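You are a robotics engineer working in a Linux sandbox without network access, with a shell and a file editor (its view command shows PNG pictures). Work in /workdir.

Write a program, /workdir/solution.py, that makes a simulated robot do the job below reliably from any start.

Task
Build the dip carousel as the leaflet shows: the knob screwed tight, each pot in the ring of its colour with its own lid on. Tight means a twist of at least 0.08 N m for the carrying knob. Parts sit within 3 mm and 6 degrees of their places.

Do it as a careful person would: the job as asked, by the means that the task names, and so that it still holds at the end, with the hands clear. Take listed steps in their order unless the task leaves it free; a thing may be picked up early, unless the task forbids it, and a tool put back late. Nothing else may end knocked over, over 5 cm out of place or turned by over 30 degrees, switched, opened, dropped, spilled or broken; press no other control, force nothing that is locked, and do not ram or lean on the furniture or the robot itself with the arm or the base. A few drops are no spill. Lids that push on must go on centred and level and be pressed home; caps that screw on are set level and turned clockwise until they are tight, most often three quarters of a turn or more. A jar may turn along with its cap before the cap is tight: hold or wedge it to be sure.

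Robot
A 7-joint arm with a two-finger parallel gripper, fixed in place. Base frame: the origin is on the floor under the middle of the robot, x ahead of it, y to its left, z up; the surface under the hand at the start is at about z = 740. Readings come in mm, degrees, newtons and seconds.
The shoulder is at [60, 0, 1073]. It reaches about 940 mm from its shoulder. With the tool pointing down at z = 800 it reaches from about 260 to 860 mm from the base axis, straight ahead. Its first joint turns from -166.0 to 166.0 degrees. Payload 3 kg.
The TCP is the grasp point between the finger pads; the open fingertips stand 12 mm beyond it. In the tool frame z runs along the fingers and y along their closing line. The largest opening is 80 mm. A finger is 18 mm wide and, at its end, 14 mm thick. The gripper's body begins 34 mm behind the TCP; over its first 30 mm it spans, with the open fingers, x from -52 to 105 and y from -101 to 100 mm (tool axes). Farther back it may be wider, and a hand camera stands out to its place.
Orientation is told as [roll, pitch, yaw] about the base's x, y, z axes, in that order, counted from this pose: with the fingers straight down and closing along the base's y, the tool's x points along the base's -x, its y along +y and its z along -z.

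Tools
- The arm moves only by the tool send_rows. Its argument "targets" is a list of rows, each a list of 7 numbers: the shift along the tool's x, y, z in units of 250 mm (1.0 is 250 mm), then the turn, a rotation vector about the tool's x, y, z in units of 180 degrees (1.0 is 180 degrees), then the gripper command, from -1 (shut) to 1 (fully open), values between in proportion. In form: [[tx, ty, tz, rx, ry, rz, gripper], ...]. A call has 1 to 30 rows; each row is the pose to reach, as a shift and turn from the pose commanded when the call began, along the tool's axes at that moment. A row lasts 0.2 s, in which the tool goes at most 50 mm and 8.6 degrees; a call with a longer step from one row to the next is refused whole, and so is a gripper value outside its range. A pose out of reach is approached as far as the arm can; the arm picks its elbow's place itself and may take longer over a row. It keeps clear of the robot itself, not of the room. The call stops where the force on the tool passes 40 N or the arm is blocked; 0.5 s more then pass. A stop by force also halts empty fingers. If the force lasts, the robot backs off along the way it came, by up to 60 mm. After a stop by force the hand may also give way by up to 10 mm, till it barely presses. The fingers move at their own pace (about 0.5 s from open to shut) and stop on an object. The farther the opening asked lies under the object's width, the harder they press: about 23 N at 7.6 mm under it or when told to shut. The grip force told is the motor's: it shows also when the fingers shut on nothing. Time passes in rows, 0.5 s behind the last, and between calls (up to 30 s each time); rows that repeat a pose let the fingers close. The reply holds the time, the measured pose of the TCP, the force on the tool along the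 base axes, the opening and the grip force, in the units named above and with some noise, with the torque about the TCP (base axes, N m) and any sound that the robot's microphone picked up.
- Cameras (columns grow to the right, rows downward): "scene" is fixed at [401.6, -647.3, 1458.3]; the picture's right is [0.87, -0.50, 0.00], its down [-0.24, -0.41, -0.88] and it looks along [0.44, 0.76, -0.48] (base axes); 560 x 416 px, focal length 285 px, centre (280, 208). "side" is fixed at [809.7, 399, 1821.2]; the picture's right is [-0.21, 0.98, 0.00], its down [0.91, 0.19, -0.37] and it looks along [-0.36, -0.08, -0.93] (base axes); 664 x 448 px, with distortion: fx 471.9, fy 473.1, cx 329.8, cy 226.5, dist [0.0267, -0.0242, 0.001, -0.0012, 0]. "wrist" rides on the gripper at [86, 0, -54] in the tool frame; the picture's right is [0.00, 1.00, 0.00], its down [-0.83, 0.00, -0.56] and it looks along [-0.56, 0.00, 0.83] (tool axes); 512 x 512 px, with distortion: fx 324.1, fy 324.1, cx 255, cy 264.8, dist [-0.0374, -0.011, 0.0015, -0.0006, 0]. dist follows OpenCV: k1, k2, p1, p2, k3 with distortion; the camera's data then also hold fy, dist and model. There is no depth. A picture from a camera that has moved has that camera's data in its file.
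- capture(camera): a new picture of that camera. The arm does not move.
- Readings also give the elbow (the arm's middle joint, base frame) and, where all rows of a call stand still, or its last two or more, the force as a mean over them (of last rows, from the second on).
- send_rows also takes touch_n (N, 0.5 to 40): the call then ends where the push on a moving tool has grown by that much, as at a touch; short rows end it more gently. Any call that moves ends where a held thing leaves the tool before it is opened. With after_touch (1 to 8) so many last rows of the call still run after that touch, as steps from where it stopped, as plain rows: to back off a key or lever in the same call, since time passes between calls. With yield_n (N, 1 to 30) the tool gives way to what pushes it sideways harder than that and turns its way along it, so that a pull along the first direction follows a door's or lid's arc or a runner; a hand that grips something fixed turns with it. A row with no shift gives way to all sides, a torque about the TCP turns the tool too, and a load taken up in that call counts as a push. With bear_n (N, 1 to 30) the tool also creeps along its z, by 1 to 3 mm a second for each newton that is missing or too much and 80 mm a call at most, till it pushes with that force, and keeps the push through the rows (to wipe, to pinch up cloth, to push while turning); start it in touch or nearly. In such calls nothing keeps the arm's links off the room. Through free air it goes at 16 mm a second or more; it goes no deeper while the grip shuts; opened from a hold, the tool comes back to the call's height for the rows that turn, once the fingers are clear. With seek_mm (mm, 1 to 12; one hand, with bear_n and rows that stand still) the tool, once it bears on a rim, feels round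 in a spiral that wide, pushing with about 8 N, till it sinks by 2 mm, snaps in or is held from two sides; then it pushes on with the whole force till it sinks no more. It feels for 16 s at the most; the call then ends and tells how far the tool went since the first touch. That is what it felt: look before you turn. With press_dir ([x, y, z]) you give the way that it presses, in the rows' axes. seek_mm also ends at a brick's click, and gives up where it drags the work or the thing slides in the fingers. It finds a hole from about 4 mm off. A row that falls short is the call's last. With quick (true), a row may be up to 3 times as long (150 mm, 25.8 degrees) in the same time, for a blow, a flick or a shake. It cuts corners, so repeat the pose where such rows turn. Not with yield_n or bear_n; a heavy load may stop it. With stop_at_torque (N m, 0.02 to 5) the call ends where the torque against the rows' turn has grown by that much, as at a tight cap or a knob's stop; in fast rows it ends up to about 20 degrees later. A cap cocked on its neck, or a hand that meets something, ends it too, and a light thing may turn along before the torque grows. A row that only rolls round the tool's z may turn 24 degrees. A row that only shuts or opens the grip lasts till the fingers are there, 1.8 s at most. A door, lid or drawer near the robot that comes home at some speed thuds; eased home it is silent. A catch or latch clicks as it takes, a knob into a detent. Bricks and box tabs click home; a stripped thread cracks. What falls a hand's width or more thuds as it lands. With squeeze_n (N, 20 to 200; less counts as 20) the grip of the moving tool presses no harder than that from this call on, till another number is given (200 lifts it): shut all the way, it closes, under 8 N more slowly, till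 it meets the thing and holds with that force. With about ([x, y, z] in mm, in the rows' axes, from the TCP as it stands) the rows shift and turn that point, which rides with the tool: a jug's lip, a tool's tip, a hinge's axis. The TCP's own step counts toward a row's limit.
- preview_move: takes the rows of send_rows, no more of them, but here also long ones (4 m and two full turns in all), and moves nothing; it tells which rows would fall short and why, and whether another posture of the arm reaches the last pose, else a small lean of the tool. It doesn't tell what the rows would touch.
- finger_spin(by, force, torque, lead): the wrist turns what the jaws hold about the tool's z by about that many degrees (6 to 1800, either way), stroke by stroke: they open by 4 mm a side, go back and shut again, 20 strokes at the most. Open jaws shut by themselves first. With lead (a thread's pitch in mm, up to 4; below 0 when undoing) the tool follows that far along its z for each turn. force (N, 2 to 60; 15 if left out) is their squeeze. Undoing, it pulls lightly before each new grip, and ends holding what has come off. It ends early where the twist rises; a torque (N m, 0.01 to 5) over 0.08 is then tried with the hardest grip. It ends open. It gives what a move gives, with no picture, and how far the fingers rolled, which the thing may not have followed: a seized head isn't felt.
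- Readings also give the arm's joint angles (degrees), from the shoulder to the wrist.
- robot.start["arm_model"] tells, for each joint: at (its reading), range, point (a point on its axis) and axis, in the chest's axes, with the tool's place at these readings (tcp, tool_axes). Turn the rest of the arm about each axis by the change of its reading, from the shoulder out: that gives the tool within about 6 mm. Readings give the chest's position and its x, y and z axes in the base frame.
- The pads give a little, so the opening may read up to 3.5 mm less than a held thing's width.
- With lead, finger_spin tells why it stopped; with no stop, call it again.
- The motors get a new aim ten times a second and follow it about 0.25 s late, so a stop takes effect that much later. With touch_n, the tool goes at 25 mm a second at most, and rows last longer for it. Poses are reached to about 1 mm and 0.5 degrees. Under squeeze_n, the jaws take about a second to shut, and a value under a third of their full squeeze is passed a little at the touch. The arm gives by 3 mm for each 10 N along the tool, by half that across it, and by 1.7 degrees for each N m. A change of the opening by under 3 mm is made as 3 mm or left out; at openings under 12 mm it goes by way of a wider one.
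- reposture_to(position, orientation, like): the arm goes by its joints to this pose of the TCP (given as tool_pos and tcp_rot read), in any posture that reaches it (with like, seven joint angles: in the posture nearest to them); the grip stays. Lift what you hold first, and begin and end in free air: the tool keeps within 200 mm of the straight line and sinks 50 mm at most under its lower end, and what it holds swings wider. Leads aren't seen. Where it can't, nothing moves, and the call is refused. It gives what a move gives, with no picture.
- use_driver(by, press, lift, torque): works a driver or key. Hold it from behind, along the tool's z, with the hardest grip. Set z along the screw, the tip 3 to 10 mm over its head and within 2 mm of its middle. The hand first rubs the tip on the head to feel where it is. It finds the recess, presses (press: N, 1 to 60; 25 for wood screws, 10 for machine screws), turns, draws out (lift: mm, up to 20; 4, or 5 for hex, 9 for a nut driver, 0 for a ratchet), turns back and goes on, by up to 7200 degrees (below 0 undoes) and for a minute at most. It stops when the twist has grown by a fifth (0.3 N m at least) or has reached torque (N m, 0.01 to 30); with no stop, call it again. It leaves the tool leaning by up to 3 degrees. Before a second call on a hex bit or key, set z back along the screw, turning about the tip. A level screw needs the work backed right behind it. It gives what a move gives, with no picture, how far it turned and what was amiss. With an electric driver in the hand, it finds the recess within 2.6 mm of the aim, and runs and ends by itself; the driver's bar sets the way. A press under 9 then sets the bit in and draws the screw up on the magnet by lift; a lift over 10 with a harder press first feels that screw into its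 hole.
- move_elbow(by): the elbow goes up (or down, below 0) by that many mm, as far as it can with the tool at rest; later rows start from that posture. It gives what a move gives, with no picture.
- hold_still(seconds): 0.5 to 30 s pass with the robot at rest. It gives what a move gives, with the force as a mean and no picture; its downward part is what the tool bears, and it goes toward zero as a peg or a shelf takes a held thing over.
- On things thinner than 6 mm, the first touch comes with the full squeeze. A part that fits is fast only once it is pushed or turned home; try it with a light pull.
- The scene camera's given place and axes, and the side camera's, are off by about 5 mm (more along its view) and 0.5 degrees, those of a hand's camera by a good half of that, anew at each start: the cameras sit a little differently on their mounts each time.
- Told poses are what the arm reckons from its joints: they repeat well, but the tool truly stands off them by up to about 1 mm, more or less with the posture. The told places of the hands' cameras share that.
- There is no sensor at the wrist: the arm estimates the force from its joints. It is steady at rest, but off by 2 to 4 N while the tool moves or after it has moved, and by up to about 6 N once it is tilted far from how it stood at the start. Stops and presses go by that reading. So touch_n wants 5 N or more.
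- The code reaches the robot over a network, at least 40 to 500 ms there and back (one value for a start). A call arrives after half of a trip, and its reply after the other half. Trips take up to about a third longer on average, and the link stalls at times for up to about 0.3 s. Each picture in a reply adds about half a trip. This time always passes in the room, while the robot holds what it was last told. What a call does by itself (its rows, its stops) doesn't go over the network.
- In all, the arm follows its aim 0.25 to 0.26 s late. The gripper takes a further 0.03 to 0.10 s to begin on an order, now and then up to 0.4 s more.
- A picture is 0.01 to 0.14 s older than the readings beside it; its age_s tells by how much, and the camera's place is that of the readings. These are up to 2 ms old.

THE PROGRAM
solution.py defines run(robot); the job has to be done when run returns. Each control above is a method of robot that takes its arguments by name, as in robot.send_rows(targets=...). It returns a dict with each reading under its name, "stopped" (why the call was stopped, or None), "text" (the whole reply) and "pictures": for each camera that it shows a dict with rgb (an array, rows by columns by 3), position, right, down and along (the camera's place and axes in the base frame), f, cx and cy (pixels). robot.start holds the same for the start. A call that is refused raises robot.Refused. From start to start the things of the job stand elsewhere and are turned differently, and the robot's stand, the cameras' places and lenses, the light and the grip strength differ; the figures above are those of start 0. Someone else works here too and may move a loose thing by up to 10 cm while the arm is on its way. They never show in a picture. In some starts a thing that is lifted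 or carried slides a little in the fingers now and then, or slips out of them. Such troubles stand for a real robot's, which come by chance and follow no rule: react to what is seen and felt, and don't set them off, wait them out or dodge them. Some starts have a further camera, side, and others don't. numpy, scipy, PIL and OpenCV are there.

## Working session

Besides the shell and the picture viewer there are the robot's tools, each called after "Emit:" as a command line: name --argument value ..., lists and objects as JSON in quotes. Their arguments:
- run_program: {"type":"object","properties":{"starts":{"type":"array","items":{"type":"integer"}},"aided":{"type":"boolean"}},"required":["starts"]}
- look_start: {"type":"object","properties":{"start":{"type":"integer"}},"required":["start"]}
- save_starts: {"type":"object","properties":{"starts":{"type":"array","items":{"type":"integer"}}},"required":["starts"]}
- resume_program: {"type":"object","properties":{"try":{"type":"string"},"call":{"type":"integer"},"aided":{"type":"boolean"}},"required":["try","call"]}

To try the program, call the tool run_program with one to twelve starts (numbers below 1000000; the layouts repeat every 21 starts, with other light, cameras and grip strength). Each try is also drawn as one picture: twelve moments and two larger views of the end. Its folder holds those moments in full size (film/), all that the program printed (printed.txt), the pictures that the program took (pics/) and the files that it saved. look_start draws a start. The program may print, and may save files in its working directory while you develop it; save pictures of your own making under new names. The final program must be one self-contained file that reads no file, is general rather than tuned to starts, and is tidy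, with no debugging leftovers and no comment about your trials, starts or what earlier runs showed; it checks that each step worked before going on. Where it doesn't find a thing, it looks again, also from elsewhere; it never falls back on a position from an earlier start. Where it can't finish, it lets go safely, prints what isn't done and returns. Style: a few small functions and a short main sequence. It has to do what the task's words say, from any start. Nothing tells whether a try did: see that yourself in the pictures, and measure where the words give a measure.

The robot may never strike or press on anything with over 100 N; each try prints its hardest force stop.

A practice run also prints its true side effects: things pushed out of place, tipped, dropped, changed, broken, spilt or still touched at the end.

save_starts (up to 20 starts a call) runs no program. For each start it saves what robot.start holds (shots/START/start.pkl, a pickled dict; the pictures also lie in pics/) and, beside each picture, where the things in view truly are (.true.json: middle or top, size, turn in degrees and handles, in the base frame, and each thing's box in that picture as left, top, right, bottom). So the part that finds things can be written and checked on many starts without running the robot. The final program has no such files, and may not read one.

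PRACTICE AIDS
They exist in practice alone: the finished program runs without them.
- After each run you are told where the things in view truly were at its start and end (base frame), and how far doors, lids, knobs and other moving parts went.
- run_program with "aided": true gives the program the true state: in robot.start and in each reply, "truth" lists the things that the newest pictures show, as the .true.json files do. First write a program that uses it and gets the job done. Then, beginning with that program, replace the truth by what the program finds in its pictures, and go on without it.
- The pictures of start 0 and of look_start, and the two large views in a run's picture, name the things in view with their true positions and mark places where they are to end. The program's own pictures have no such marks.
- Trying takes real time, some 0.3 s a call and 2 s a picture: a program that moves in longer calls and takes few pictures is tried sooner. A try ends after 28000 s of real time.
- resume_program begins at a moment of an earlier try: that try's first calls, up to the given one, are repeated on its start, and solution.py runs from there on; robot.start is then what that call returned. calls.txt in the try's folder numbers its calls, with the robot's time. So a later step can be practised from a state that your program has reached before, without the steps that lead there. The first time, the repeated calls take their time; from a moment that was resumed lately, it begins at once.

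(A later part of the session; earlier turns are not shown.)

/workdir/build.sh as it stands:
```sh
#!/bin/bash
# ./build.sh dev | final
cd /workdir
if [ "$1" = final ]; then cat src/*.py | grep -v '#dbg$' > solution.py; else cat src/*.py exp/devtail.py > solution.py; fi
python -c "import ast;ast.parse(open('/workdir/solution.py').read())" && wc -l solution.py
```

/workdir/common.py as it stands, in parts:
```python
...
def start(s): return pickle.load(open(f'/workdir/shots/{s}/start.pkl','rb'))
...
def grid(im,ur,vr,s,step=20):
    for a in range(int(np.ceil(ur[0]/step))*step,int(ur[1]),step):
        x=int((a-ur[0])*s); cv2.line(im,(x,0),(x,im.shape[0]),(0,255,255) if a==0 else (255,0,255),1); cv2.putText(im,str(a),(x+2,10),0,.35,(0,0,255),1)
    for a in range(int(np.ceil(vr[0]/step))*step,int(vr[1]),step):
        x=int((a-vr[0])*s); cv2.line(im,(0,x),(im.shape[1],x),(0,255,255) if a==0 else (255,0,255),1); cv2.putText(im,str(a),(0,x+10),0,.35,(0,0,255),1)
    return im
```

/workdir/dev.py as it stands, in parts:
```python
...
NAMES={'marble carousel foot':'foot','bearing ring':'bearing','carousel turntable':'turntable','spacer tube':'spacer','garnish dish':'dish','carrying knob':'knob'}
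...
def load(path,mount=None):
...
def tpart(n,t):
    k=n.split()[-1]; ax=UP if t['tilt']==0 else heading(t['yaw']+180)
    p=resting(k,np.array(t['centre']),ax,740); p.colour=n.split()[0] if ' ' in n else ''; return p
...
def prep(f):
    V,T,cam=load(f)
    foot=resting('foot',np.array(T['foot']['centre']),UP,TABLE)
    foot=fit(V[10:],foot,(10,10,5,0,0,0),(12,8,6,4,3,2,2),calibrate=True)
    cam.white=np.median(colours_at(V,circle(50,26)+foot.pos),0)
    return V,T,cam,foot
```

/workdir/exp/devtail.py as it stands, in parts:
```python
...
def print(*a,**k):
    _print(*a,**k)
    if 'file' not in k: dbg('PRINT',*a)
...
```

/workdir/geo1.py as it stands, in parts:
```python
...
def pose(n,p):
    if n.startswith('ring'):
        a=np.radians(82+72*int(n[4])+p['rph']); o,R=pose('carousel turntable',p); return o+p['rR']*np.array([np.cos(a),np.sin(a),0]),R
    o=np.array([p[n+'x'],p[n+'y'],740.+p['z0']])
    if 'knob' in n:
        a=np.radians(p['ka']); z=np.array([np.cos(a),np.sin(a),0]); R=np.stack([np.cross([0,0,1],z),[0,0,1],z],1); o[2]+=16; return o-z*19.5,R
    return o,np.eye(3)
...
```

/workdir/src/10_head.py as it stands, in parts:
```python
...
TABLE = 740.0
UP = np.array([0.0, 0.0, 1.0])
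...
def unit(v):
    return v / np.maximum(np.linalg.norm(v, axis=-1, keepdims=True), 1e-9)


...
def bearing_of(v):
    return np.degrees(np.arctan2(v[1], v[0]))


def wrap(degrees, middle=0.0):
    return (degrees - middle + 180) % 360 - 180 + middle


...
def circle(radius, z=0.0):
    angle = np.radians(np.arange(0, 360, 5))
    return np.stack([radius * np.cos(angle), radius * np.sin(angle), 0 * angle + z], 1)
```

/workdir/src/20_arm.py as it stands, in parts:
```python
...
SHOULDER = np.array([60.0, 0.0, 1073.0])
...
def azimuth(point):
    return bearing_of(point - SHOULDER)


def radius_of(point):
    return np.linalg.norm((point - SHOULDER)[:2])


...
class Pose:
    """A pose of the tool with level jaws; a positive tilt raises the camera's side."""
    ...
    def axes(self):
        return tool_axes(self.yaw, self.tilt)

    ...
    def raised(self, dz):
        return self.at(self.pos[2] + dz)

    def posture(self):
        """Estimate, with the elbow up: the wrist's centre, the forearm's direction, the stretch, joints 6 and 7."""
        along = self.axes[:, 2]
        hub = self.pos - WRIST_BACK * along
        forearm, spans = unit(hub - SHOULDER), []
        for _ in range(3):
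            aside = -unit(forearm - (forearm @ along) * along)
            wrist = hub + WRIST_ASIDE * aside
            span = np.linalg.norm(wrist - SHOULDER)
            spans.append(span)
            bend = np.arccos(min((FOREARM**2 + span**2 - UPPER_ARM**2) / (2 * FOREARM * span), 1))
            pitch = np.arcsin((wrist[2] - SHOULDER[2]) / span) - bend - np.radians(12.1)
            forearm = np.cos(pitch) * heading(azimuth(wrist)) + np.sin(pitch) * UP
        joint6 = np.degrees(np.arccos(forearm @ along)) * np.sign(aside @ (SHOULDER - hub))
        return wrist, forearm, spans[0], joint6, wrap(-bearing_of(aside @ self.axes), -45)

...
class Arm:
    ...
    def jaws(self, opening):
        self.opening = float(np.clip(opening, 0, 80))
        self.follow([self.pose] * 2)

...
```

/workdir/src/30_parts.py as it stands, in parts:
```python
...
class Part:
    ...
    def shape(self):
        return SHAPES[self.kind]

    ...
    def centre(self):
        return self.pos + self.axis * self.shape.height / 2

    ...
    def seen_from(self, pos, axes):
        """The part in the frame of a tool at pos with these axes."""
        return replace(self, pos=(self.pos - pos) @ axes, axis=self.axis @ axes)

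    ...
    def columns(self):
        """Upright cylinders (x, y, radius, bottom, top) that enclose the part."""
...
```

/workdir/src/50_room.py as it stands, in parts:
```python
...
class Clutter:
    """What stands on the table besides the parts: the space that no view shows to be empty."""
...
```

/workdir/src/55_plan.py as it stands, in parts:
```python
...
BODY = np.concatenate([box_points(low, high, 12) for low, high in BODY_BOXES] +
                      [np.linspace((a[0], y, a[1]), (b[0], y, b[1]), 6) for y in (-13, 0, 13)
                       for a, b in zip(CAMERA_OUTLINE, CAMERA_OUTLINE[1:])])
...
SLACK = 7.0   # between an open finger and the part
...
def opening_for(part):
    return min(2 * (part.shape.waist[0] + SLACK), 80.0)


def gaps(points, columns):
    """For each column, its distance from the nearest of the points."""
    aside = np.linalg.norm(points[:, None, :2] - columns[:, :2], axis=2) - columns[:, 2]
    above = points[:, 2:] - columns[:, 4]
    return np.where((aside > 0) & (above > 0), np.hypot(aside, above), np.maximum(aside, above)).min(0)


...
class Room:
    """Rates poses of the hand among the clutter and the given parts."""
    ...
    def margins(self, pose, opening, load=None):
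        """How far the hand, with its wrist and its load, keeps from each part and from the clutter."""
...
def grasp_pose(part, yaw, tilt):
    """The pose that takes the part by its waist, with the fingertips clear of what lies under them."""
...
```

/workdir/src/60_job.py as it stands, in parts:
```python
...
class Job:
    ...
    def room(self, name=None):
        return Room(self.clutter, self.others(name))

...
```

```bash
cd /workdir && cat src/55_plan.py src/60_job.py
```

```text
BODY_BOXES = [((-20, -101, -60), (20, 101, -34)), ((-31, -101, -105), (31, 101, -60)),
              ((-52, -16, -82), (-28, 16, -45)), ((-45, -45, -160), (45, 45, -105))]
CAMERA_OUTLINE = [(30, -85), (76, -62), (96, -47), (110, -67), (90, -83), (30, -100)]
BODY = np.concatenate([box_points(low, high, 12) for low, high in BODY_BOXES] +
                      [np.linspace((a[0], y, a[1]), (b[0], y, b[1]), 6) for y in (-13, 0, 13)
                       for a, b in zip(CAMERA_OUTLINE, CAMERA_OUTLINE[1:])])
BALL = unit(box_points((-1, -1, -1), (1, 1, 1), 0.9))
SLACK = 7.0   # between an open finger and the part
FIRST_TURN = 60   # by which the knob is turned onto the thread before it is let go
YAWS = range(0, 360, 10)
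TILTS = range(-55, 60, 5)


@lru_cache(maxsize=64)
def finger_points(opening):
    return np.concatenate([box_points(low, high, 7) for low, high in finger_boxes(opening)])


def opening_for(part):
    return min(2 * (part.shape.waist[0] + SLACK), 80.0)


def gaps(points, columns):
    """For each column, its distance from the nearest of the points."""
    aside = np.linalg.norm(points[:, None, :2] - columns[:, :2], axis=2) - columns[:, 2]
    above = points[:, 2:] - columns[:, 4]
    return np.where((aside > 0) & (above > 0), np.hypot(aside, above), np.maximum(aside, above)).min(0)


def tilt_cost(tilt):
    return 0.5 * min(abs(tilt), 10) + 0.003 * tilt**2 if abs(tilt) < 66 else np.inf


class Room:
    """Rates poses of the hand among the clutter and the given parts."""

    def __init__(self, clutter, parts):
        self.clutter, self.columns = clutter, columns_of(parts)

    def margins(self, pose, opening, load=None):
        """How far the hand, with its wrist and its load, keeps from each part and from the clutter."""
        wrist, forearm, *_ = pose.posture()
        points = [np.r_[BODY, finger_points(opening), 60 * BALL - WRIST_BACK * UP] @ pose.axes.T + pose.pos,
                  wrist + 65 * BALL, wrist - 100 * forearm + 60 * BALL]
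        if load is not None:
            for x, y, radius, bottom, _ in load.carried(pose.pos, pose.axes).columns():
                points += [circle(share * radius, bottom)[::3] + [x, y, 0] for share in (1, 0.7, 0.35)]
        points = np.concatenate(points)
        near = np.linalg.norm(self.columns[:, :2] - pose.pos[:2], axis=1) < 260 + self.columns[:, 2]
        return gaps(points, self.columns[near]), self.clutter.clearance(points).min()

    def cost(self, pose, part):
        """How awkward it is to hold the part, where it is, in that pose; infinite where that can't be done."""
        body = BODY @ pose.axes.T + pose.pos
        own = min(body[:, 2].min() - TABLE, *gaps(body, part.columns()))
        cost = tilt_cost(pose.tilt) + max(8 - own, 0)**2 / 4
        for _, _, stretch, joint6, joint7 in (pose.posture(), pose.raised(70).posture()):
            if own < 3 or stretch > LONGEST or not (5 < joint6 < 165 and abs(joint7 + 45) < 152):
                return np.inf
            cost += max(stretch - LONGEST + 12, 0) / 4 + max(20 - joint6, 0) / 4 + abs(joint7 + 45) / 150
        parts, clutter = self.margins(pose, opening_for(part))
        if (parts < 1).any() or clutter < -30:
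            return np.inf
        return cost + (np.maximum(14 - parts, 0)**2).sum() / 10 + max(20 - clutter, 0)**2 / 25

    def spot_cost(self, spot):
        """How cramped or far off a place on the table is."""
        free = min(*(np.linalg.norm(self.columns[:, :2] - spot[:2], axis=1) - self.columns[:, 2]),
                   self.clutter.clearance(at_height(spot, TABLE)[None])[0])
        return max(110 - free, 0)**2 / 150 + abs(radius_of(spot) - 580) / 40

    def route(self, start, goal, opening, load=None):
        """Waypoints to the goal: up, across as low as is safe, and down."""
        inner, outer = sorted((start, goal), key=lambda pose: radius_of(pose.pos))
        corner = replace(outer, pos=polar(radius_of(inner.pos), azimuth(outer.pos), 0))
        for z in np.arange(max(start.pos[2], goal.pos[2]), LOOKOUT + 70, 20):
            for stops in ([start, goal], [start, corner, goal]):
                stops = [stop.at(z).within_reach().unwound() for stop in stops]
                poses = [pose for a, b in zip(stops, stops[1:]) for pose in sweep(a, b)]
                if all(self.free(pose, opening, load, (start, goal)) for pose in poses):
                    return [start.at(z), *stops[1:], goal]
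        return [start.at(z), goal.at(z), goal]

    def free(self, pose, opening, load, ends):
        parts, clutter = self.margins(pose, opening, load)
        least = min([15] + [self.margins(end, opening)[1] - 3 for end in ends
                            if np.linalg.norm((end.pos - pose.pos)[:2]) < 60])
        return clutter > least and (parts > 10).all()


def grasp_pose(part, yaw, tilt):
    """The pose that takes the part by its waist, with the fingertips clear of what lies under them."""
    radius, height = part.shape.waist
    tips = 12 * np.cos(np.radians(tilt)) + 9.5 * abs(np.sin(np.radians(tilt)))
    if part.lean < 30:
        under = part.pos[2] + max([0] + [top for r, _, top in part.shape.drums if r > radius])
    else:
        under = part.columns()[:, 3].min()
    pos = part.pos + part.axis * (height if part.lean < 30 or part.kind == "knob" else part.shape.height / 2)
    return Pose(at_height(pos, max(pos[2], under + tips + 2)), yaw, tilt)


def set_down_pose(load, seat, yaw):
    """The pose that brings a part, given in the tool's frame, upright onto its seat."""
    pose = Pose(seat.pos, yaw, np.degrees(np.arctan2(load.axis[0], -load.axis[2])))
    return replace(pose, pos=seat.pos - pose.axes @ load.pos)


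def best_set_down(room, load, seat):
    """The cost and the pose of the best way to bring the load to its seat. The knob needs room to be turned."""
    poses = [set_down_pose(load, seat, yaw) for yaw in YAWS]
    costs = np.array([room.cost(pose, seat) for pose in poses])
    if seat.kind == "knob":
        costs = np.max([np.roll(costs, step) for step in range(FIRST_TURN // YAWS.step + 1)], 0)
    return costs.min(), poses[costs.argmin()]


def best_grasp(room, part, seat):
    """The cost and the pose of the grasp that suits both the part and its seat best."""
    yaws = YAWS if part.lean < 8 else [bearing_of(part.axis) + side for side in (0, 180)]
    best = np.inf, None
    for tilt in sorted(TILTS, key=abs):
        if 2 * tilt_cost(tilt) > best[0] and part.lean < 8:
            break
        cost, pose = min(((room.cost(pose, part), pose) for pose in (grasp_pose(part, yaw, tilt) for yaw in yaws)),
                         key=lambda pair: pair[0])
        if cost < best[0] and seat is not None:
            cost += best_set_down(room, part.seen_from(pose.pos, pose.axes), seat)[0]
        if cost < best[0]:
            best = cost, pose
    return best


def best_lay_down(room, load, tilt, spots):
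    """The pose that puts the load on one of the spots so that it is easy to take again, and the part as it then lies."""
    best = np.inf, None, None
    for spot in sorted(spots, key=room.spot_cost)[:10]:
        for yaw in YAWS[::2]:
            part = resting(load.kind, spot, tool_axes(yaw, tilt) @ load.axis, TABLE)
            pose = Pose(part.pos - tool_axes(yaw, tilt) @ load.pos, yaw, tilt)
            cost = room.spot_cost(spot) + room.cost(pose, part)
            if cost < best[0] and part.lean > 45:
                cost += min(room.cost(grasp_pose(part, bearing_of(part.axis), lean), part) for lean in (35, 45))
            if cost < best[0]:
                best = cost, pose, replace(part, colour=load.colour)
    return best[1:]


# ---------------------------------------------------------------- finding things

STACK = ("bearing", "turntable", "spacer", "dish", "knob")
ORDER = (*STACK, *(f"{colour} {kind}" for kind in ("pot", "lid") for colour in COLOURS))
SEAT_HEIGHTS = {"bearing": 26, "turntable": 40, "spacer": 66, "dish": 116, "knob": 129, "pot": 49, "lid": 87}
MOUTH_HEIGHTS = {"pot": 57, "lid": 93}   # where a part enters its seat; all others enter at the rod's top
ROD_HEIGHT, TIGHT_KNOB_HEIGHT, PITCH = 132, 122, 1.25
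STANCES = [(kind, 0) for kind in SEAT_HEIGHTS] + [("knob", 90), ("spacer", 90), ("pot", 90)]
HOVER = 60.0   # above a grasp


class Job:
    """The robot and what it knows of the table."""

    def __init__(self, robot):
        self.robot, self.arm = robot, Arm(robot)
        self.camera = Camera(robot.start["pictures"]["wrist"], self.arm)
        self.foot = self.clutter = None
        self.loose, self.seated, self.rings = {}, {}, {}
        self.spots = []    # places that are known to be on the table
        self.load = None   # the held part, in the tool's frame

    def others(self, name=None):
        return [part for part in (self.foot, *self.loose.values(), *self.seated.values()) if part.name != name]

    def room(self, name=None):
        return Room(self.clutter, self.others(name))

    def look(self, *poses):
        """Views from the poses, or from here."""
        views = []
            if pose is not None:
                self.arm.move(pose)
            views.append(View(self.robot.capture(camera="wrist")["pictures"]["wrist"], self.arm, self.camera))
        return views

    def travel(self, goal):
        self.arm.move(*self.room().route(self.arm.pose, goal, self.arm.opening, self.load))

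    def holds(self):
        return self.load is not None and -5 < self.arm.width - 2 * self.load.shape.waist[0] < 2.5

    def held(self):
        return self.load.carried(self.arm.pos, self.arm.axes)

    def seat(self, name):
        """The part as it is to stand."""
        colour, _, kind = name.rpartition(" ")
        under = self.rings[colour] if kind == "pot" else self.seated[f"{colour} pot"] if kind == "lid" else self.foot
        return Part(kind, at_height(under.pos, self.foot.pos[2] + SEAT_HEIGHTS[kind]), colour=colour)


def viewpoint(target, yaw, tilt, distance):
    """The pose in which the camera looks at the target from that far."""
    camera = np.array([86.0, 0, -54]) + distance * np.array([-0.56, 0, 0.83])
    return Pose(target - tool_axes(yaw, tilt) @ camera, yaw, tilt)


def lookouts(radius, angles, tilt):
    return [Pose(polar(radius, angle, LOOKOUT), angle, tilt) for angle in angles]


def calibrate(job, foot):
    """Looks at the foot from all sides, to learn its place and the camera's error. Returns the views."""
    target, ahead = foot.pos + 60 * UP, azimuth(foot.pos)
    job.camera.mount[:] = 0
    views = job.look(*(viewpoint(target, ahead + yaw, tilt, 230) for yaw, tilt in ((-85, 10), (0, 25), (85, -15), (175, 0))))
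    foot = refind(views[1:2], foot, 30, (10, 10, 0, 0, 0, 0))
    foot = fit(views, foot, (10, 10, 0.3, 0, 0, 0), (12, 8, 6, 4, 3, 2, 2), calibrate=True)
    dbg("calib", foot.pos, job.camera.mount[:3], np.degrees(job.camera.mount[3:]), job.camera.place, Rotation.from_matrix(job.camera.axes).as_rotvec(degrees=True), [support([view], foot) for view in views])  #dbg
    if min(support([view], foot) for view in views) < CLEAR:
        raise Setback("the foot is not where it seemed to be")
    job.foot = foot
    job.camera.white = np.median(colours_at(views, foot.pos + circle(50, 26)), 0)
    return views


def find_foot(job):
    views = []
    for pose in lookouts(400, (30, 0, 60, -30, 90, -60), 5):
        job.arm.rise(LOOKOUT)
        views += job.look(pose)
        foot = detect(views, Grid.around(polar(300, 0, 0), 900, 4.0), [("foot", 0)]).get("foot")
        if foot is not None:
            with suppress(Setback):
                return calibrate(job, foot)
            views.clear()
    raise Setback("the foot was not found")


def survey(job, views=()):
    """Finds all loose parts and the clutter. While a part is missing, it looks from further places."""
    views, ahead = list(views), azimuth(job.foot.pos)
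    wanted = [name for name in ORDER if name not in job.seated]
    stances = [(kind, lean) for kind, lean in STANCES if any(name.endswith(kind) for name in wanted)]
    fixed = [job.foot, *job.seated.values()]
    rounds = [lookouts(420, ahead + np.array([40, 12, -16, -44]), 5) + lookouts(620, ahead + np.linspace(-45, 30, 5), 10),
              lookouts(700, ahead + np.array([20, -5, -30, -55]), 0) + lookouts(470, ahead + np.linspace(-70, 50, 5), 25)]
    job.arm.rise(LOOKOUT)
    job.arm.opening = 80.0
    for poses in rounds:
        views += job.look(*poses)
        found = detect(views, Grid.around(polar(500, ahead, 0), 720, 2.5), stances, job.foot.pos[2], fixed)
        job.loose = {name: found[name] for name in wanted if name in found}
        dbg("survey", *(f"{name}:{part.support:.2f}" + f"/{part.lean:.0f}" * int(part.lean > 5) for name, part in job.loose.items()), "missing", set(wanted) - set(found))  #dbg
        if len(job.loose) == len(wanted):
            break
    if job.clutter is None:
        job.clutter = Clutter(views, job.others(), job.foot)
        job.spots = [(a.centre + b.centre) / 2 for a, b in combinations_with_replacement(job.loose.values(), 2)]


def confirm(job, name):
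    """Checks from here that the part is still where it was. Returns its exact place."""
    views, old = job.look(), job.loose[name]
    part = refind(views, old, 25, (5, 5, 0, 0, 0, 15 * (old.lean > 30)), columns_of(job.others(name)))
    dbg("confirm", name, part.support, part.centre - old.centre, truth_gap(part))  #dbg
    if part.support < CLEAR or colour_of(views, part) not in ((part.colour,) if part.colour else FINISHES[part.kind]):
        del job.loose[name]
        raise Setback(f"the {name} is not where it was")
    job.loose[name] = part
    return part


def check_load(job, views):
    """Finds how the part lies in the jaws now."""
    arm = job.arm
    still = fit(views, job.held(), (0.4, 0.3, 0.4, 0.3, 0.5, 0.3), (3, 2), frame=arm.axes)
    guesses = [job.load.carried(np.array([x, 0, z]), turn("y", angle)).carried(arm.pos, arm.axes)
               for x in (-4, 0, 4) for z in (-2, 1, 4, 7) for angle in (-8, 0, 8)]
    moved = clearest(fit(views, guess, (3, 0.3, 3, 0.3, 5, 0.3), (6, 4, 3, 2), frame=arm.axes) for guess in guesses)
    dbg_load(job, still, moved)  #dbg
    if moved.support > 1.25 * still.support + 0.06:
        job.load = moved.seen_from(arm.pos, arm.axes)


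def inspect(job, name):
    """Looks at the carousel from two sides; updates the places of its parts and checks the named one."""
    target, ahead = job.foot.pos + 60 * UP, azimuth(job.foot.pos)
    yaws = sorted((ahead - 85, ahead + 85), key=lambda yaw: abs(yaw - job.arm.pose.yaw))
    poses = [viewpoint(target, yaw, -10, 270) for yaw in yaws]
    job.travel(poses[0])
    views = job.look() + job.look(poses[1])
    if "turntable" in job.seated:
        blockers = columns_of([part for part in job.seated.values() if part.kind != "turntable"])
        rings = find_rings(views, job.seat("turntable").pos + 9 * UP, blockers)
        for part in job.seated.values():
            if part.colour:
                part.pos = part.pos + rings[part.colour].pos - job.rings[part.colour].pos
        job.rings = rings
        dbg("rings", bearing_of(rings["red"].pos - job.foot.pos), [ring.support for ring in rings.values()])  #dbg
    seat = job.seated[name]
    above = [part for part in job.seated.values() if part.name != name and part.kind != "turntable" and part.centre[2] > seat.pos[2]]
    part = fit(views, seat, (2, 2, 3, 3, 3, 0), blockers=columns_of(above))
    dbg("inspect", name, part.support, part.pos - seat.pos, part.lean, truth_of(name))  #dbg
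    if part.support < CLEAR or abs(part.pos[2] - seat.pos[2]) > 2.8 or part.lean > 5:
        del job.seated[name]
        raise Setback(f"the {name} does not sit in its place")
    if name not in STACK:
        seat.pos = at_height(part.pos, seat.pos[2])


# ---------------------------------------------------------------- handling things

PROBES = [(0, 0), (1.8, 0), (-1.8, 0), (3.6, 0), (-3.6, 0), (0, 1.8), (0, -1.8), (5.4, 0), (-5.4, 0)]


def release_place(seat, grasp_height):
    """Where the part is let go: on its seat, or as far down the rod as the palm allows."""
    if seat.kind not in STACK:
        return seat
    lowest = seat.pos[2] - SEAT_HEIGHTS[seat.kind] + ROD_HEIGHT - 29 - grasp_height
    return replace(seat, pos=at_height(seat.pos, max(seat.pos[2], lowest)))


def pick(job, name, grasp):
    arm = job.arm
    dbg("pick", name, "yaw-az", wrap(grasp.yaw - azimuth(grasp.pos)), "tilt", grasp.tilt, "r", radius_of(grasp.pos))  #dbg
    arm.opening = opening_for(job.loose[name])
    job.travel(grasp.raised(HOVER))
    part = confirm(job, name)
    yaw = grasp.yaw if part.lean < 8 else grasp.yaw + wrap(2 * (bearing_of(part.axis) - grasp.yaw)) / 2
    grasp = grasp_pose(part, yaw, grasp.tilt)
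    arm.move(grasp.raised(HOVER - 15))
    del job.loose[name]
    if arm.feel(grasp, 10, step=5):
        raise Setback(f"the hand met something on its way to the {name}")
    arm.jaws(0)
    dbg("grip", arm.width, arm.pos - grasp.pos, "q", arm.reply["joint angles"], grasp.posture()[3:])  #dbg
    job.load = part.seen_from(arm.pos, arm.axes)
    job.load.pos[1] = job.load.axis[1] = 0
    if not job.holds():
        raise Setback(f"the jaws did not close on the {name}")
    arm.move(grasp.raised(HOVER))


def let_go(job):
    job.arm.jaws(opening_for(job.load))
    job.load = None
    job.arm.move(job.arm.pose.raised(HOVER))


def lay_down(job):
    """Puts the held part on a free spot of the table."""
    lean = np.degrees(np.arctan2(job.load.axis[0], -job.load.axis[2]))
    tilt = min((lean + side for side in (-90, 0, 90)), key=lambda angle: abs(angle - job.arm.pose.tilt))
    pose, part = best_lay_down(job.room(), job.load, tilt, job.spots)
    if pose is None:
        raise Setback(f"there is no free spot for the {job.load.name}")
    job.travel(pose.raised(HOVER))
    job.arm.move(pose.raised(15))
    job.arm.feel(pose.raised(-2), 7, step=3)
    dbg("laid", part.centre, job.arm.pos - pose.pos)  #dbg
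    job.loose[part.name] = part
    let_go(job)


def fetch(job, name):
    """Takes the part in a way that suits its seat; where there is none, it first moves the part."""
    job.arm.unwind(LOOKOUT)
    if name not in job.loose:
        survey(job)
    if name not in job.loose:
        raise Setback(f"the {name} was not found")
    for _ in range(3):
        part, room = job.loose[name], job.room(name)
        cost, grasp = best_grasp(room, part, release_place(job.seat(name), part.shape.waist[1]))
        plain_cost, plain_grasp = best_grasp(room, part, None)
        dbg("costs", name, cost, plain_cost)  #dbg
        if plain_grasp is None:
            break
        if cost < plain_cost + 55:
            return pick(job, name, grasp)
        pick(job, name, plain_grasp)
        lay_down(job)
    raise Setback(f"there is no room to take the {name}")


def lower_into(job, seat, yaw):
    """Lowers the load through its seat's mouth; where it stands on the rim, it tries a little to the side."""
    arm, mouth = job.arm, job.foot.pos[2] + MOUTH_HEIGHTS.get(seat.kind, ROD_HEIGHT)
    end = release_place(seat, -job.load.pos @ job.load.axis).pos[2]
    for ahead, aside in PROBES:
        place = seat.pos + ahead * heading(yaw) + aside * heading(yaw + 90)
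        pose = set_down_pose(job.load, replace(seat, pos=at_height(place, mouth)), yaw)
        arm.move(pose.raised(5))
        arm.feel(pose.raised(end - mouth - 4 * (end == seat.pos[2])), 8, step=3)
        depth = mouth - job.held().pos[2]
        dbg("down", seat.name, (ahead, aside), "yaw-az", wrap(pose.yaw - azimuth(pose.pos)), "tilt", pose.tilt, "above end", mouth - depth - end, arm.reply["contact_force"], "q", arm.reply["joint angles"], pose.posture()[3:], truth_of(seat.name))  #dbg
        if not job.holds():
            raise Setback(f"the {seat.name} slipped out")
        if depth > min((mouth - end) / 2 - 0.5, 6):
            return
    raise Setback(f"the {seat.name} does not go in")


def start_thread(job):
    """Turns the knob about its own axis, so that its thread takes."""
    start = job.arm.pose
    knob = job.load.carried(start.pos, start.axes)
    job.arm.follow([set_down_pose(job.load, knob, start.yaw - angle) for angle in range(3, FIRST_TURN + 1, 3)])
    dbg("turned", job.arm.reply["stopped"], job.arm.reply["contact_force"], truth_of("knob"))  #dbg


def place(job, name):
    seat = job.seat(name)
    mouth = job.foot.pos[2] + MOUTH_HEIGHTS.get(seat.kind, ROD_HEIGHT)
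    cost, pose = best_set_down(job.room(), job.load, release_place(seat, -job.load.pos @ job.load.axis))
    if cost == np.inf:
        raise Setback(f"the {name} can't be set down as it is held")
    job.travel(set_down_pose(job.load, replace(seat, pos=at_height(seat.pos, mouth + 20)), pose.yaw))
    check_load(job, job.look())
    lower_into(job, seat, pose.yaw)
    if name == "knob":
        start_thread(job)
    job.seated[name] = seat
    let_go(job)


def screw_knob(job):
    arm, knob = job.arm, job.seated["knob"]
    ahead = azimuth(knob.pos)
    grasp = grasp_pose(knob, ahead + 45, 0)
    arm.opening = opening_for(knob)
    job.travel(grasp.raised(HOVER))
    arm.feel(grasp, 10)
    for _ in range(8):
        arm.note(job.robot.finger_spin(by=540, force=25, torque=0.2, lead=PITCH))
        dbg("spin", arm.reply["text"].split("\n")[-1], arm.pos, arm.pose.yaw, arm.pose.tilt, arm.width, truth_of("knob"))  #dbg
        if "torque asked" in arm.reply["text"]:
            break
        arm.move(replace(grasp.at(arm.pos[2]), yaw=arm.pose.yaw))
    knob.pos = at_height(knob.pos, job.foot.pos[2] + TIGHT_KNOB_HEIGHT)
    grasp = grasp_pose(knob, arm.pose.yaw, 0)
    arm.move(grasp)
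    arm.jaws(0)
    arm.follow([replace(grasp, yaw=grasp.yaw - angle) for angle in range(2, 49, 2)], stop_at_torque=0.3)
    dbg("tighten", arm.reply["stopped"], arm.pose.yaw - grasp.yaw, arm.reply["ft_torque"], truth_of("knob"))  #dbg
    arm.jaws(opening_for(knob))
    arm.move(grasp.raised(HOVER))


def recover(job):
    """Frees the hand after a setback: a held part is laid on the table."""
    arm = job.arm
    if job.holds():
        arm.move(arm.pose.raised(30))
        lay_down(job)
    else:
        job.load = None
        arm.jaws(max(arm.opening, arm.width + 10))
        arm.rise(min(arm.pos[2] + HOVER, LOOKOUT))


def mount(job, name):
    """Brings one part to its place, in several attempts if need be. Returns whether it sits."""
    for _ in range(6):
        try:
            fetch(job, name)
            place(job, name)
            inspect(job, name)
            if name == "knob":
                screw_knob(job)
                inspect(job, name)
            return True
        except Setback as why:
            print(why)
            dbg_scene(job, name)  #dbg
            recover(job)
    return False


def run(robot):
    job = Job(robot)
    survey(job, find_foot(job))
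    for name in ORDER:
        if not mount(job, name):
            print("not done:", name)
            break
    job.arm.rise(LOOKOUT)
```

```bash
cd /workdir && cat exp/devtail.py dev.py show.py t8.py
```

```text
# ---- dev only
import pickle, traceback, time as _time
NAMES={'marble carousel foot':'foot','bearing ring':'bearing','carousel turntable':'turntable','spacer tube':'spacer','garnish dish':'dish','carrying knob':'knob'}
for _c in COLOURS: NAMES[_c+' dip pot']=_c+' pot'; NAMES[_c+' pot lid']=_c+' lid'
_S={'T':{}, 'shots':[], 'n':0, 't':0}
def _fmt(a):
    if isinstance(a,(float,np.floating)): return f'{a:.2f}'
    if isinstance(a,np.ndarray) and a.ndim==0: return f'{float(a):.2f}'
    if isinstance(a,(list,tuple,np.ndarray)): return '['+' '.join(_fmt(x) for x in a)+']'
    return str(a)[:400]
def dbg(*a):
    with open('log.txt','a') as f: print(f"#{_S['n']} p{len(_S['shots'])} t{_S['t']:.0f}",' '.join(_fmt(x) for x in a),file=f)
_print=print
def print(*a,**k):
    _print(*a,**k)
    if 'file' not in k: dbg('PRINT',*a)
def truth_of(n):
    t=_S['T'].get(n); return '' if t is None else f"T{[int(x) for x in t['centre']]} y{t['yaw']:.0f} t{t['tilt']}"
def truth_gap(p):
    t=_S['T'].get(p.name); return '' if t is None else p.centre-t['centre']
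def dbg_load(job,still,moved):
    o=job.load; a=job.arm; l=moved.seen_from(a.pos,a.axes); t=_S['T'].get(o.name)
    dbg('   load',o.name,'still',still.support,'moved',moved.support,l.centre-o.centre,np.degrees(np.arctan2(l.axis[0],-l.axis[2])-np.arctan2(o.axis[0],-o.axis[2])),*(['TRUE',(np.array(t['centre'])-a.pos)@a.axes-o.centre,t['tilt']] if t else []))
    _S['shots'][-1].update(load=(o.kind,o.colour,o.pos.copy(),o.axis.copy()))
def dbg_scene(job,name):
    dbg('   state',job.arm.pos,job.arm.width,truth_of(name))
class _Rec:
    def __init__(s,r): s.r=r; s.start=r.start; s.Refused=r.Refused; s.last=r.start; s.keep(r.start)
    def keep(s,rep):
        for t in rep.get('truth') or []: _S['T'][NAMES.get(t['name'],t['name'])]=t
        if 'tool_pos' in rep: s.last=rep; _S['t']=rep['time']
    def __getattr__(s,n):
        f=getattr(s.r,n)
        def g(**k):
            rep=f(**k); _S['n']+=1; s.keep(rep)
            if n=='capture':
                d=dict(rep['pictures'][k['camera']]); d['rgb']=cv2.imencode('.png',d['rgb'])[1]
                d.update(p=np.array(s.last['tool_pos']),R=turn('xyz',s.last['tcp_rot'])@TOOL_DOWN,width=s.last['width'],truth=rep.get('truth'),n=_S['n']); _S['shots'].append(d)
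            elif rep.get('stopped') and 'as much as was asked' not in rep['stopped']: dbg('STOP',n,rep['stopped'],rep.get('tool_pos'),rep.get('width'))
            for l in rep['text'].split('\n'):
                if 'sound' in l or 'heard' in l: dbg('SOUND',l)
            return rep
        return g
_run=run
def run(robot):
    try: _run(_Rec(robot))
    except Exception: print(traceback.format_exc()[-700:])
    pickle.dump(_S['shots'],open('shots.pkl','wb'))
    dbg('cpu',_time.process_time())
import pickle,glob,numpy as np,cv2,time,types
src=''.join(open(f).read() for f in sorted(glob.glob('/workdir/src/*.py')))
exec(src,globals())
def dbg(*a): pass
NAMES={'marble carousel foot':'foot','bearing ring':'bearing','carousel turntable':'turntable','spacer tube':'spacer','garnish dish':'dish','carrying knob':'knob'}
for c in COLOURS: NAMES[c+' dip pot']=c+' pot'; NAMES[c+' pot lid']=c+' lid'
def load(path,mount=None):
    S=pickle.load(open(path,'rb')); ns=lambda s:types.SimpleNamespace(pos=s['p'],axes=s['R'],width=s['width']); mount=Camera(S[0],ns(S[0])) if mount is None else mount
    for s in S:
        if s['rgb'].ndim<3: s['rgb']=cv2.imdecode(s['rgb'],1)
    V=[View(s,types.SimpleNamespace(pos=s['p'],axes=s['R'],width=s['width']),mount) for s in S]
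    T={}
    for v,s in zip(V,S):
        v.tag=s.get('tag'); v.raw=s
        for t in s.get('truth') or []: T[NAMES.get(t['name'],t['name'])]=t
    return V,T,mount
def tpart(n,t):
    k=n.split()[-1]; ax=UP if t['tilt']==0 else heading(t['yaw']+180)
    p=resting(k,np.array(t['centre']),ax,740); p.colour=n.split()[0] if ' ' in n else ''; return p
def overlay(v,parts,z=1,blockers=NO_COLUMNS):
    im=cv2.resize((v.rgb[:,:,::-1]*(.6+.4*v.valid[...,None])).astype(np.uint8),None,fx=z,fy=z,interpolation=cv2.INTER_CUBIC)
    for p in parts:
        P=outline(p,v.eye)[0]; P=P[~hidden(P,v.eye,blockers)]
        for q in (v.project(P)+.5)*z-.5:
            if abs(q).max()<5000: cv2.circle(im,tuple(np.round(q*8).astype(int)),6,(255,0,255),-1,cv2.LINE_AA,3)
    return im

def prep(f):
    V,T,cam=load(f)
    foot=resting('foot',np.array(T['foot']['centre']),UP,TABLE)
    foot=fit(V[10:],foot,(10,10,5,0,0,0),(12,8,6,4,3,2,2),calibrate=True)
    cam.white=np.median(colours_at(V,circle(50,26)+foot.pos),0)
    return V,T,cam,foot
from dev import *
import sys
def session(run):
    V,T,cam=load(f'runs/{run}/shots.pkl')
    import re
    l=[l for l in open(f'runs/{run}/log.txt') if ' calib ' in l][-1]; a=[np.array(x.split(),float) for x in re.findall(r'\[([^\]]*)\]',l)]
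    cam.mount[:]=np.r_[a[1],np.radians(a[2])]; cam.place=a[3]; cam.axes=Rotation.from_rotvec(a[4],degrees=True).as_matrix()
    V,T,cam=load(f'runs/{run}/shots.pkl',cam); foot=Part('foot',a[0]); cam.white=np.median(colours_at(V[:6],foot.pos+circle(50,26)),0)
    return V,T,cam,foot
def held(v):
    k,c,p,a=v.raw['load']; return Part(k,p.copy(),a.copy(),c).carried(v.raw['p'],v.raw['R'])
def sheet(ims,n=4,name='v/m.png'):
    ims=list(ims)
    while len(ims)%n: ims.append(ims[0]*0)
    cv2.imwrite(name,np.vstack([np.hstack(ims[i:i+n]) for i in range(0,len(ims),n)]))
if __name__=='__main__':
    V,T,cam,foot=session(sys.argv[1]); ims=[]
    for i in sys.argv[2:]:
        v=V[int(i)-1]; im=overlay(v,[held(v)] if 'load' in v.raw else [],1); cv2.putText(im,i,(5,20),0,.7,(0,255,255),2); ims.append(im)
    sheet(ims,min(4,len(ims)))
from dev import *
for f in sorted(glob.glob('runs/011_*/shots.pkl')):
    V,T,cam,foot=prep(f)
    P={n:tpart(n,t) for n,t in T.items() if n in NAMES.values()}
    C=Clutter(V,P.values(),foot); t0=time.time()
    spots=[(a.centre+b.centre)/2 for a,b in combinations_with_replacement([p for p in P.values() if p.kind!='foot'],2)]
    for n,z in {'bearing':26,'turntable':40,'spacer':66,'dish':116}.items(): P[n]=replace(P[n],pos=foot.pos+z*UP)
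    k=P.pop('knob'); room=Room(C,P.values()); seat=replace(k,pos=foot.pos+129*UP,axis=UP)
    c,g=best_grasp(room,k,seat); c0,g0=best_grasp(room,k,None)
    pose,k2=best_lay_down(room,k.seen_from(g0.pos,g0.axes),g0.tilt,spots)
    c2,g2=best_grasp(room,k2,seat)
    print(f[9:16],round(c),round(c0),g0.tilt,'->',radius_of(k2.pos).round(),wrap(bearing_of(k2.axis)-azimuth(k2.pos)).round(),round(c2),g2.tilt,round(time.time()-t0,1)) if c<np.inf else print(f[9:16],c,round(c0),g0.tilt,'->',radius_of(k2.pos).round(),wrap(bearing_of(k2.axis)-azimuth(k2.pos)).round(),c2,g2 and g2.tilt,round(time.time()-t0,1))
```

View /workdir/start0/pics/000_side.png

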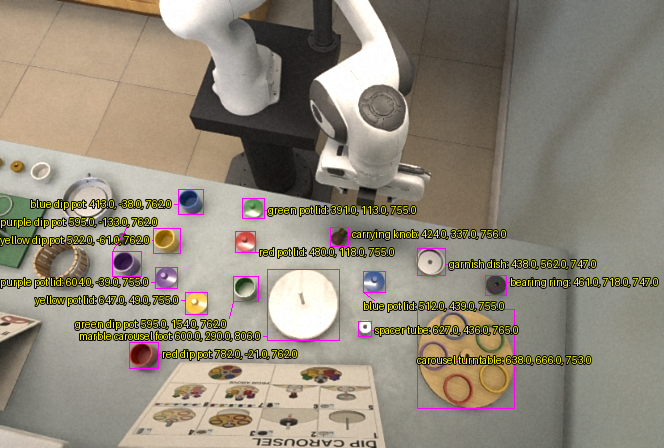

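```bash
cd /workdir && cat > t13.py <<'EOF'
from dev import *
V,T,cam,foot=prep('runs/011_start48/shots.pkl')
P={n:tpart(n,t) for n,t in T.items() if n in NAMES.values()}
C=Clutter(V,P.values(),foot)
for n,z in {'bearing':26,'turntable':40,'spacer':66,'dish':116}.items(): P[n]=replace(P[n],pos=foot.pos+z*UP)
k=P.pop('knob'); room=Room(C,P.values())
print(k.centre,radius_of(k.centre),azimuth(k.centre),bearing_of(k.axis))
for n,p in P.items(): print(n,(p.centre-k.centre).round())
for side in (0,180):
  for tilt in range(-50,55,10):
    g=grasp_pose(k,bearing_of(k.axis)+side,tilt)
    body = BODY @ g.axes.T + g.pos
    own = min(body[:, 2].min() - TABLE, *gaps(body, k.columns()))
    m=room.margins(g,opening_for(k))
    print(side,tilt,round(own),np.round(g.posture()[2:]),np.round(g.raised(70).posture()[2:]),m[0].min().round(),m[1].round())
EOF
python t13.py
```

```text
[395.  722.  755.8] 795.9327861069677 65.10922226553818 -21.000000000000032
bearing [  71. -198.   17.]
turntable [  71. -198.   37.]
spacer [  71. -198.   75.]
dish [  71. -198.  107.]
red pot [ 405. -287.    6.]
red lid [ 341. -221.   -1.]
yellow pot [ 229. -237.    6.]
yellow lid [  -6. -361.   -1.]
green pot [ -99. -125.    6.]
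green lid [  90. -356.   -1.]
blue pot [ 299. -425.    6.]
blue lid [ 108. -496.   -1.]
purple pot [ 175. -553.    6.]
purple lid [ 272. -499.   -1.]
foot [  72. -199.   50.]
0 -50 -27 [733.  79. 113.] [720.  82. 109.] 27.0 -12.0
0 -40 -9 [725.  75. 108.] [714.  75. 108.] 27.0 -14.0
0 -30 10 [720.  72. 103.] [710.  70. 104.] 29.0 -17.0
0 -20 12 [716.  66.  99.] [708.  66.  99.] 31.0 -20.0
0 -10 14 [716.  64.  92.] [708.  65.  92.] 25.0 -21.0
0 0 18 [717.  65.  85.] [710.  66.  85.] 19.0 -24.0
0 10 16 [721.  71.  80.] [714.  70.  79.] 13.0 -31.0
0 20 14 [727.  73.  74.] [719.  77.  76.] 5.0 -38.0
0 30 13 [735.  77.  70.] [726.  81.  72.] -4.0 -43.0
0 40 12 [745.  81.  66.] [735.  85.  69.] -12.0 -48.0
0 50 6 [757.  86.  62.] [745.  89.  66.] -18.0 -52.0
180 -50 -27 [ 757.   86. -118.] [ 745.   89. -114.] -18.0 -52.0
180 -40 -9 [ 745.   81. -114.] [ 735.   85. -111.] -12.0 -48.0
180 -30 10 [ 735.   77. -110.] [ 726.   81. -108.] -4.0 -43.0
180 -20 14 [ 727.   73. -106.] [ 719.   77. -104.] 5.0 -38.0
180 -10 16 [ 721.   71. -100.] [ 714.   70. -101.] 13.0 -31.0
180 0 18 [717.  65. -95.] [710.  66. -95.] 19.0 -24.0
180 10 14 [716.  64. -88.] [708.  65. -88.] 25.0 -21.0
180 20 12 [716.  66. -81.] [708.  66. -81.] 31.0 -20.0
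180 30 10 [720.  72. -77.] [710.  70. -76.] 29.0 -17.0
180 40 5 [725.  75. -72.] [714.  75. -72.] 27.0 -14.0
180 50 4 [733.  79. -67.] [720.  82. -71.] 27.0 -12.0
```

```bash
cd /workdir && cat t7.py; cat >> t13.py <<'EOF'
h=C.heights.astype(float)
im=cv2.applyColorMap(np.clip(h*7.5,0,255).astype(np.uint8),cv2.COLORMAP_JET)
im=cv2.resize(im,None,fx=3,fy=3,interpolation=cv2.INTER_NEAREST)
for p in [k,*P.values()]:
    q=((p.centre[:2]-C.grid.corner)/8+.5)*3; cv2.circle(im,tuple(q.astype(int)),int(p.shape.radius*3/8),(255,255,255),1)
q=((SHOULDER[:2]-C.grid.corner)/8+.5)*3; cv2.circle(im,tuple(q.astype(int)),8,(0,255,255),2)
im=im[::-1]
import pickle
s=pickle.load(open('shots/6/start.pkl','rb'))
sc=cv2.resize(s['pictures']['scene']['rgb'][:,:,::-1],None,fx=im.shape[0]/416,fy=im.shape[0]/416)
cv2.imwrite('v/m.png',np.hstack([im,sc[:im.shape[0]]]))
EOF
python t13.py >/dev/null
```

```text
from dev import *
import sys
ims=[]
for f in sorted(glob.glob('runs/011_*/shots.pkl'))[:6]:
    V,T,cam,foot=prep(f)
    P=[tpart(n,t) for n,t in T.items() if n in NAMES.values()]
    t0=time.time(); C=Clutter(V,P,foot); print(time.time()-t0)
    im=cv2.resize(cv2.applyColorMap((C.heights*7).astype(np.uint8),cv2.COLORMAP_JET),None,fx=3,fy=3,interpolation=cv2.INTER_NEAREST)
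    px=lambda p:tuple(np.round(((np.array(p[:2])-C.grid.corner)/8+.5)*3).astype(int))
    for p in P: cv2.circle(im,px(p.centre),int(p.shape.radius*3/8),(255,255,255),1)
    for n,t in T.items():
        if n not in NAMES.values():
            b=cv2.boxPoints((tuple(t['centre'][:2]),tuple(t['size'][:2]),t['yaw'])); cv2.polylines(im,[np.array([px(q) for q in b])],True,(255,0,255))
    cv2.circle(im,px(SHOULDER),6,(0,0,0),-1)
    ims.append(im)
cv2.imwrite('v/m.png',np.vstack([np.hstack(ims[:3]),np.hstack(ims[3:])]))
```

View /workdir/v/m.png

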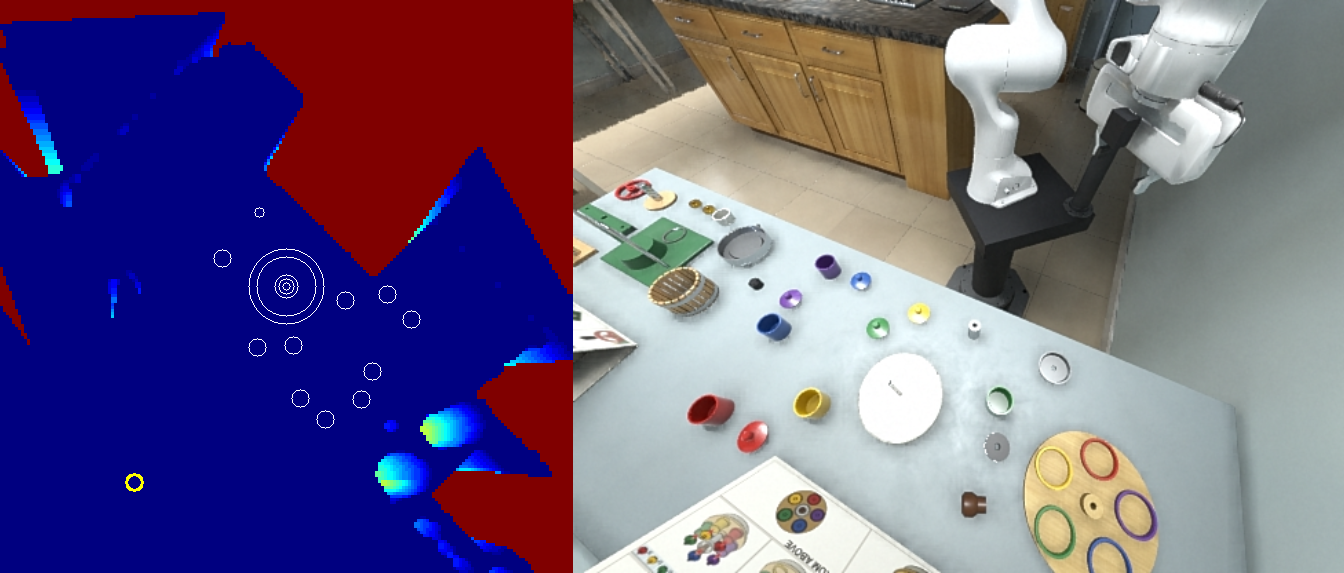

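```bash
cd /workdir && python - <<'EOF'
import re
def sub(f,a,b,n=1):
    s=open(f).read(); assert s.count(a)>=1,(f,a); 
    if n==1: assert s.count(a)==1,(f,a,s.count(a))
    open(f,'w').write(s.replace(a,b))
sub('src/20_arm.py','''    def posture(self):''','''    def holding(self, part):
        """The part in the frame of the tool in this pose."""
        return part.seen_from(self.pos, self.axes)

    def posture(self):''')
sub('src/55_plan.py','''def opening_for(part):
    return min(2 * (part.shape.waist[0] + SLACK), 80.0)
''','''def endwise(load):
    """Whether a part, given in the tool's frame, has its ends towards the fingers."""
    return abs(load.axis[1]) > 0.7


def girth(load):
    return load.shape.height if endwise(load) else 2 * load.shape.waist[0]


def opening_for(load):
    return min(girth(load) + 2 * SLACK, 80.0)
''')
sub('src/55_plan.py','self.margins(pose, opening_for(part))','self.margins(pose, opening_for(pose.holding(part)))')
sub('src/55_plan.py','''    if part.lean < 30:
        under = part.pos[2] + max([0] + [top for r, _, top in part.shape.drums if r > radius])
    else:
        under = part.columns()[:, 3].min()
    pos = part.pos + part.axis * (height if part.lean < 30 or part.kind == "knob" else part.shape.height / 2)
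''','''    if part.lean < 30:
        under = part.pos[2] + max([0] + [top for r, _, top in part.shape.drums if r > radius])
    else:
        under = part.columns()[:, 3].min()
        if part.kind != "knob" or endwise(Pose(part.pos, yaw, tilt).holding(part)):
            height = part.shape.height / 2
    pos = part.pos + part.axis * height
''')
sub('src/55_plan.py','''[bearing_of(part.axis) + side for side in (0, 180)]''','''bearing_of(part.axis) + np.arange(0, 360, 90 if seat is None else 180)''')
sub('src/55_plan.py','part.seen_from(pose.pos, pose.axes), seat','pose.holding(part), seat')
sub('src/60_job.py','-5 < self.arm.width - 2 * self.load.shape.waist[0] < 2.5','-5 < self.arm.width - girth(self.load) < 2.5')
sub('src/60_job.py','opening_for(job.loose[name])','opening_for(grasp.holding(job.loose[name]))')
sub('src/60_job.py','wrap(2 * (bearing_of(part.axis) - grasp.yaw)) / 2','wrap(4 * (bearing_of(part.axis) - grasp.yaw)) / 4')
sub('src/60_job.py','''    job.load = part.seen_from(arm.pos, arm.axes)
    job.load.pos[1] = job.load.axis[1] = 0
''','''    job.load = centred(part.seen_from(arm.pos, arm.axes))
''')
sub('src/60_job.py','''def pick(job, name, grasp):''','''def centred(load):
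    """The load as the closing jaws align it."""
    axis = unit(load.axis * ([0, 1, 0] if endwise(load) else [1, 0, 1]))
    return replace(load, pos=load.centre * [1, 0, 1] - axis * load.shape.height / 2, axis=axis)


def pick(job, name, grasp):''')
sub('src/60_job.py','''    tilt = min((lean + side for side in (-90, 0, 90)), key=lambda angle: abs(angle - job.arm.pose.tilt))
''','''    tilts = [0] if endwise(job.load) else lean + np.array([-90, 0, 90])
    tilt = min(tilts, key=lambda angle: abs(angle - job.arm.pose.tilt))
''')
sub('src/60_job.py','''    arm.opening = opening_for(knob)
''','''    arm.opening = opening_for(grasp.holding(knob))
''')
sub('src/60_job.py','arm.jaws(opening_for(knob))','arm.jaws(opening_for(grasp.holding(knob)))')
EOF
sed -i 's/best_lay_down(room,k.seen_from(g0.pos,g0.axes),g0.tilt,spots)/best_lay_down(room,g0.holding(k),0 if endwise(g0.holding(k)) else g0.tilt,spots)/' t8.py; python t8.py
```

```text
start42 inf 3 0 -> 669.0 65.0 24.2840265844996 40 1.3
start44 24 6 0 -> 596.0 -45.0 25 -30 1.7
start46 27 2 0 -> 640.0 143.0 23 45 1.7
start48 inf 3 -5 -> 571.0 -52.0 24.322921971029118 45 1.0
start50 inf 3 0 -> 616.0 51.0 23.51169259307402 45 1.3
start53 1 0 0 -> 590.0 -49.0 0 0 0.4
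start58 inf 31 15 -> 613.0 139.0 23.55092359096683 40 1.2
```

```bash
cd /workdir && ./build.sh dev
```

```text
1292 solution.py
```

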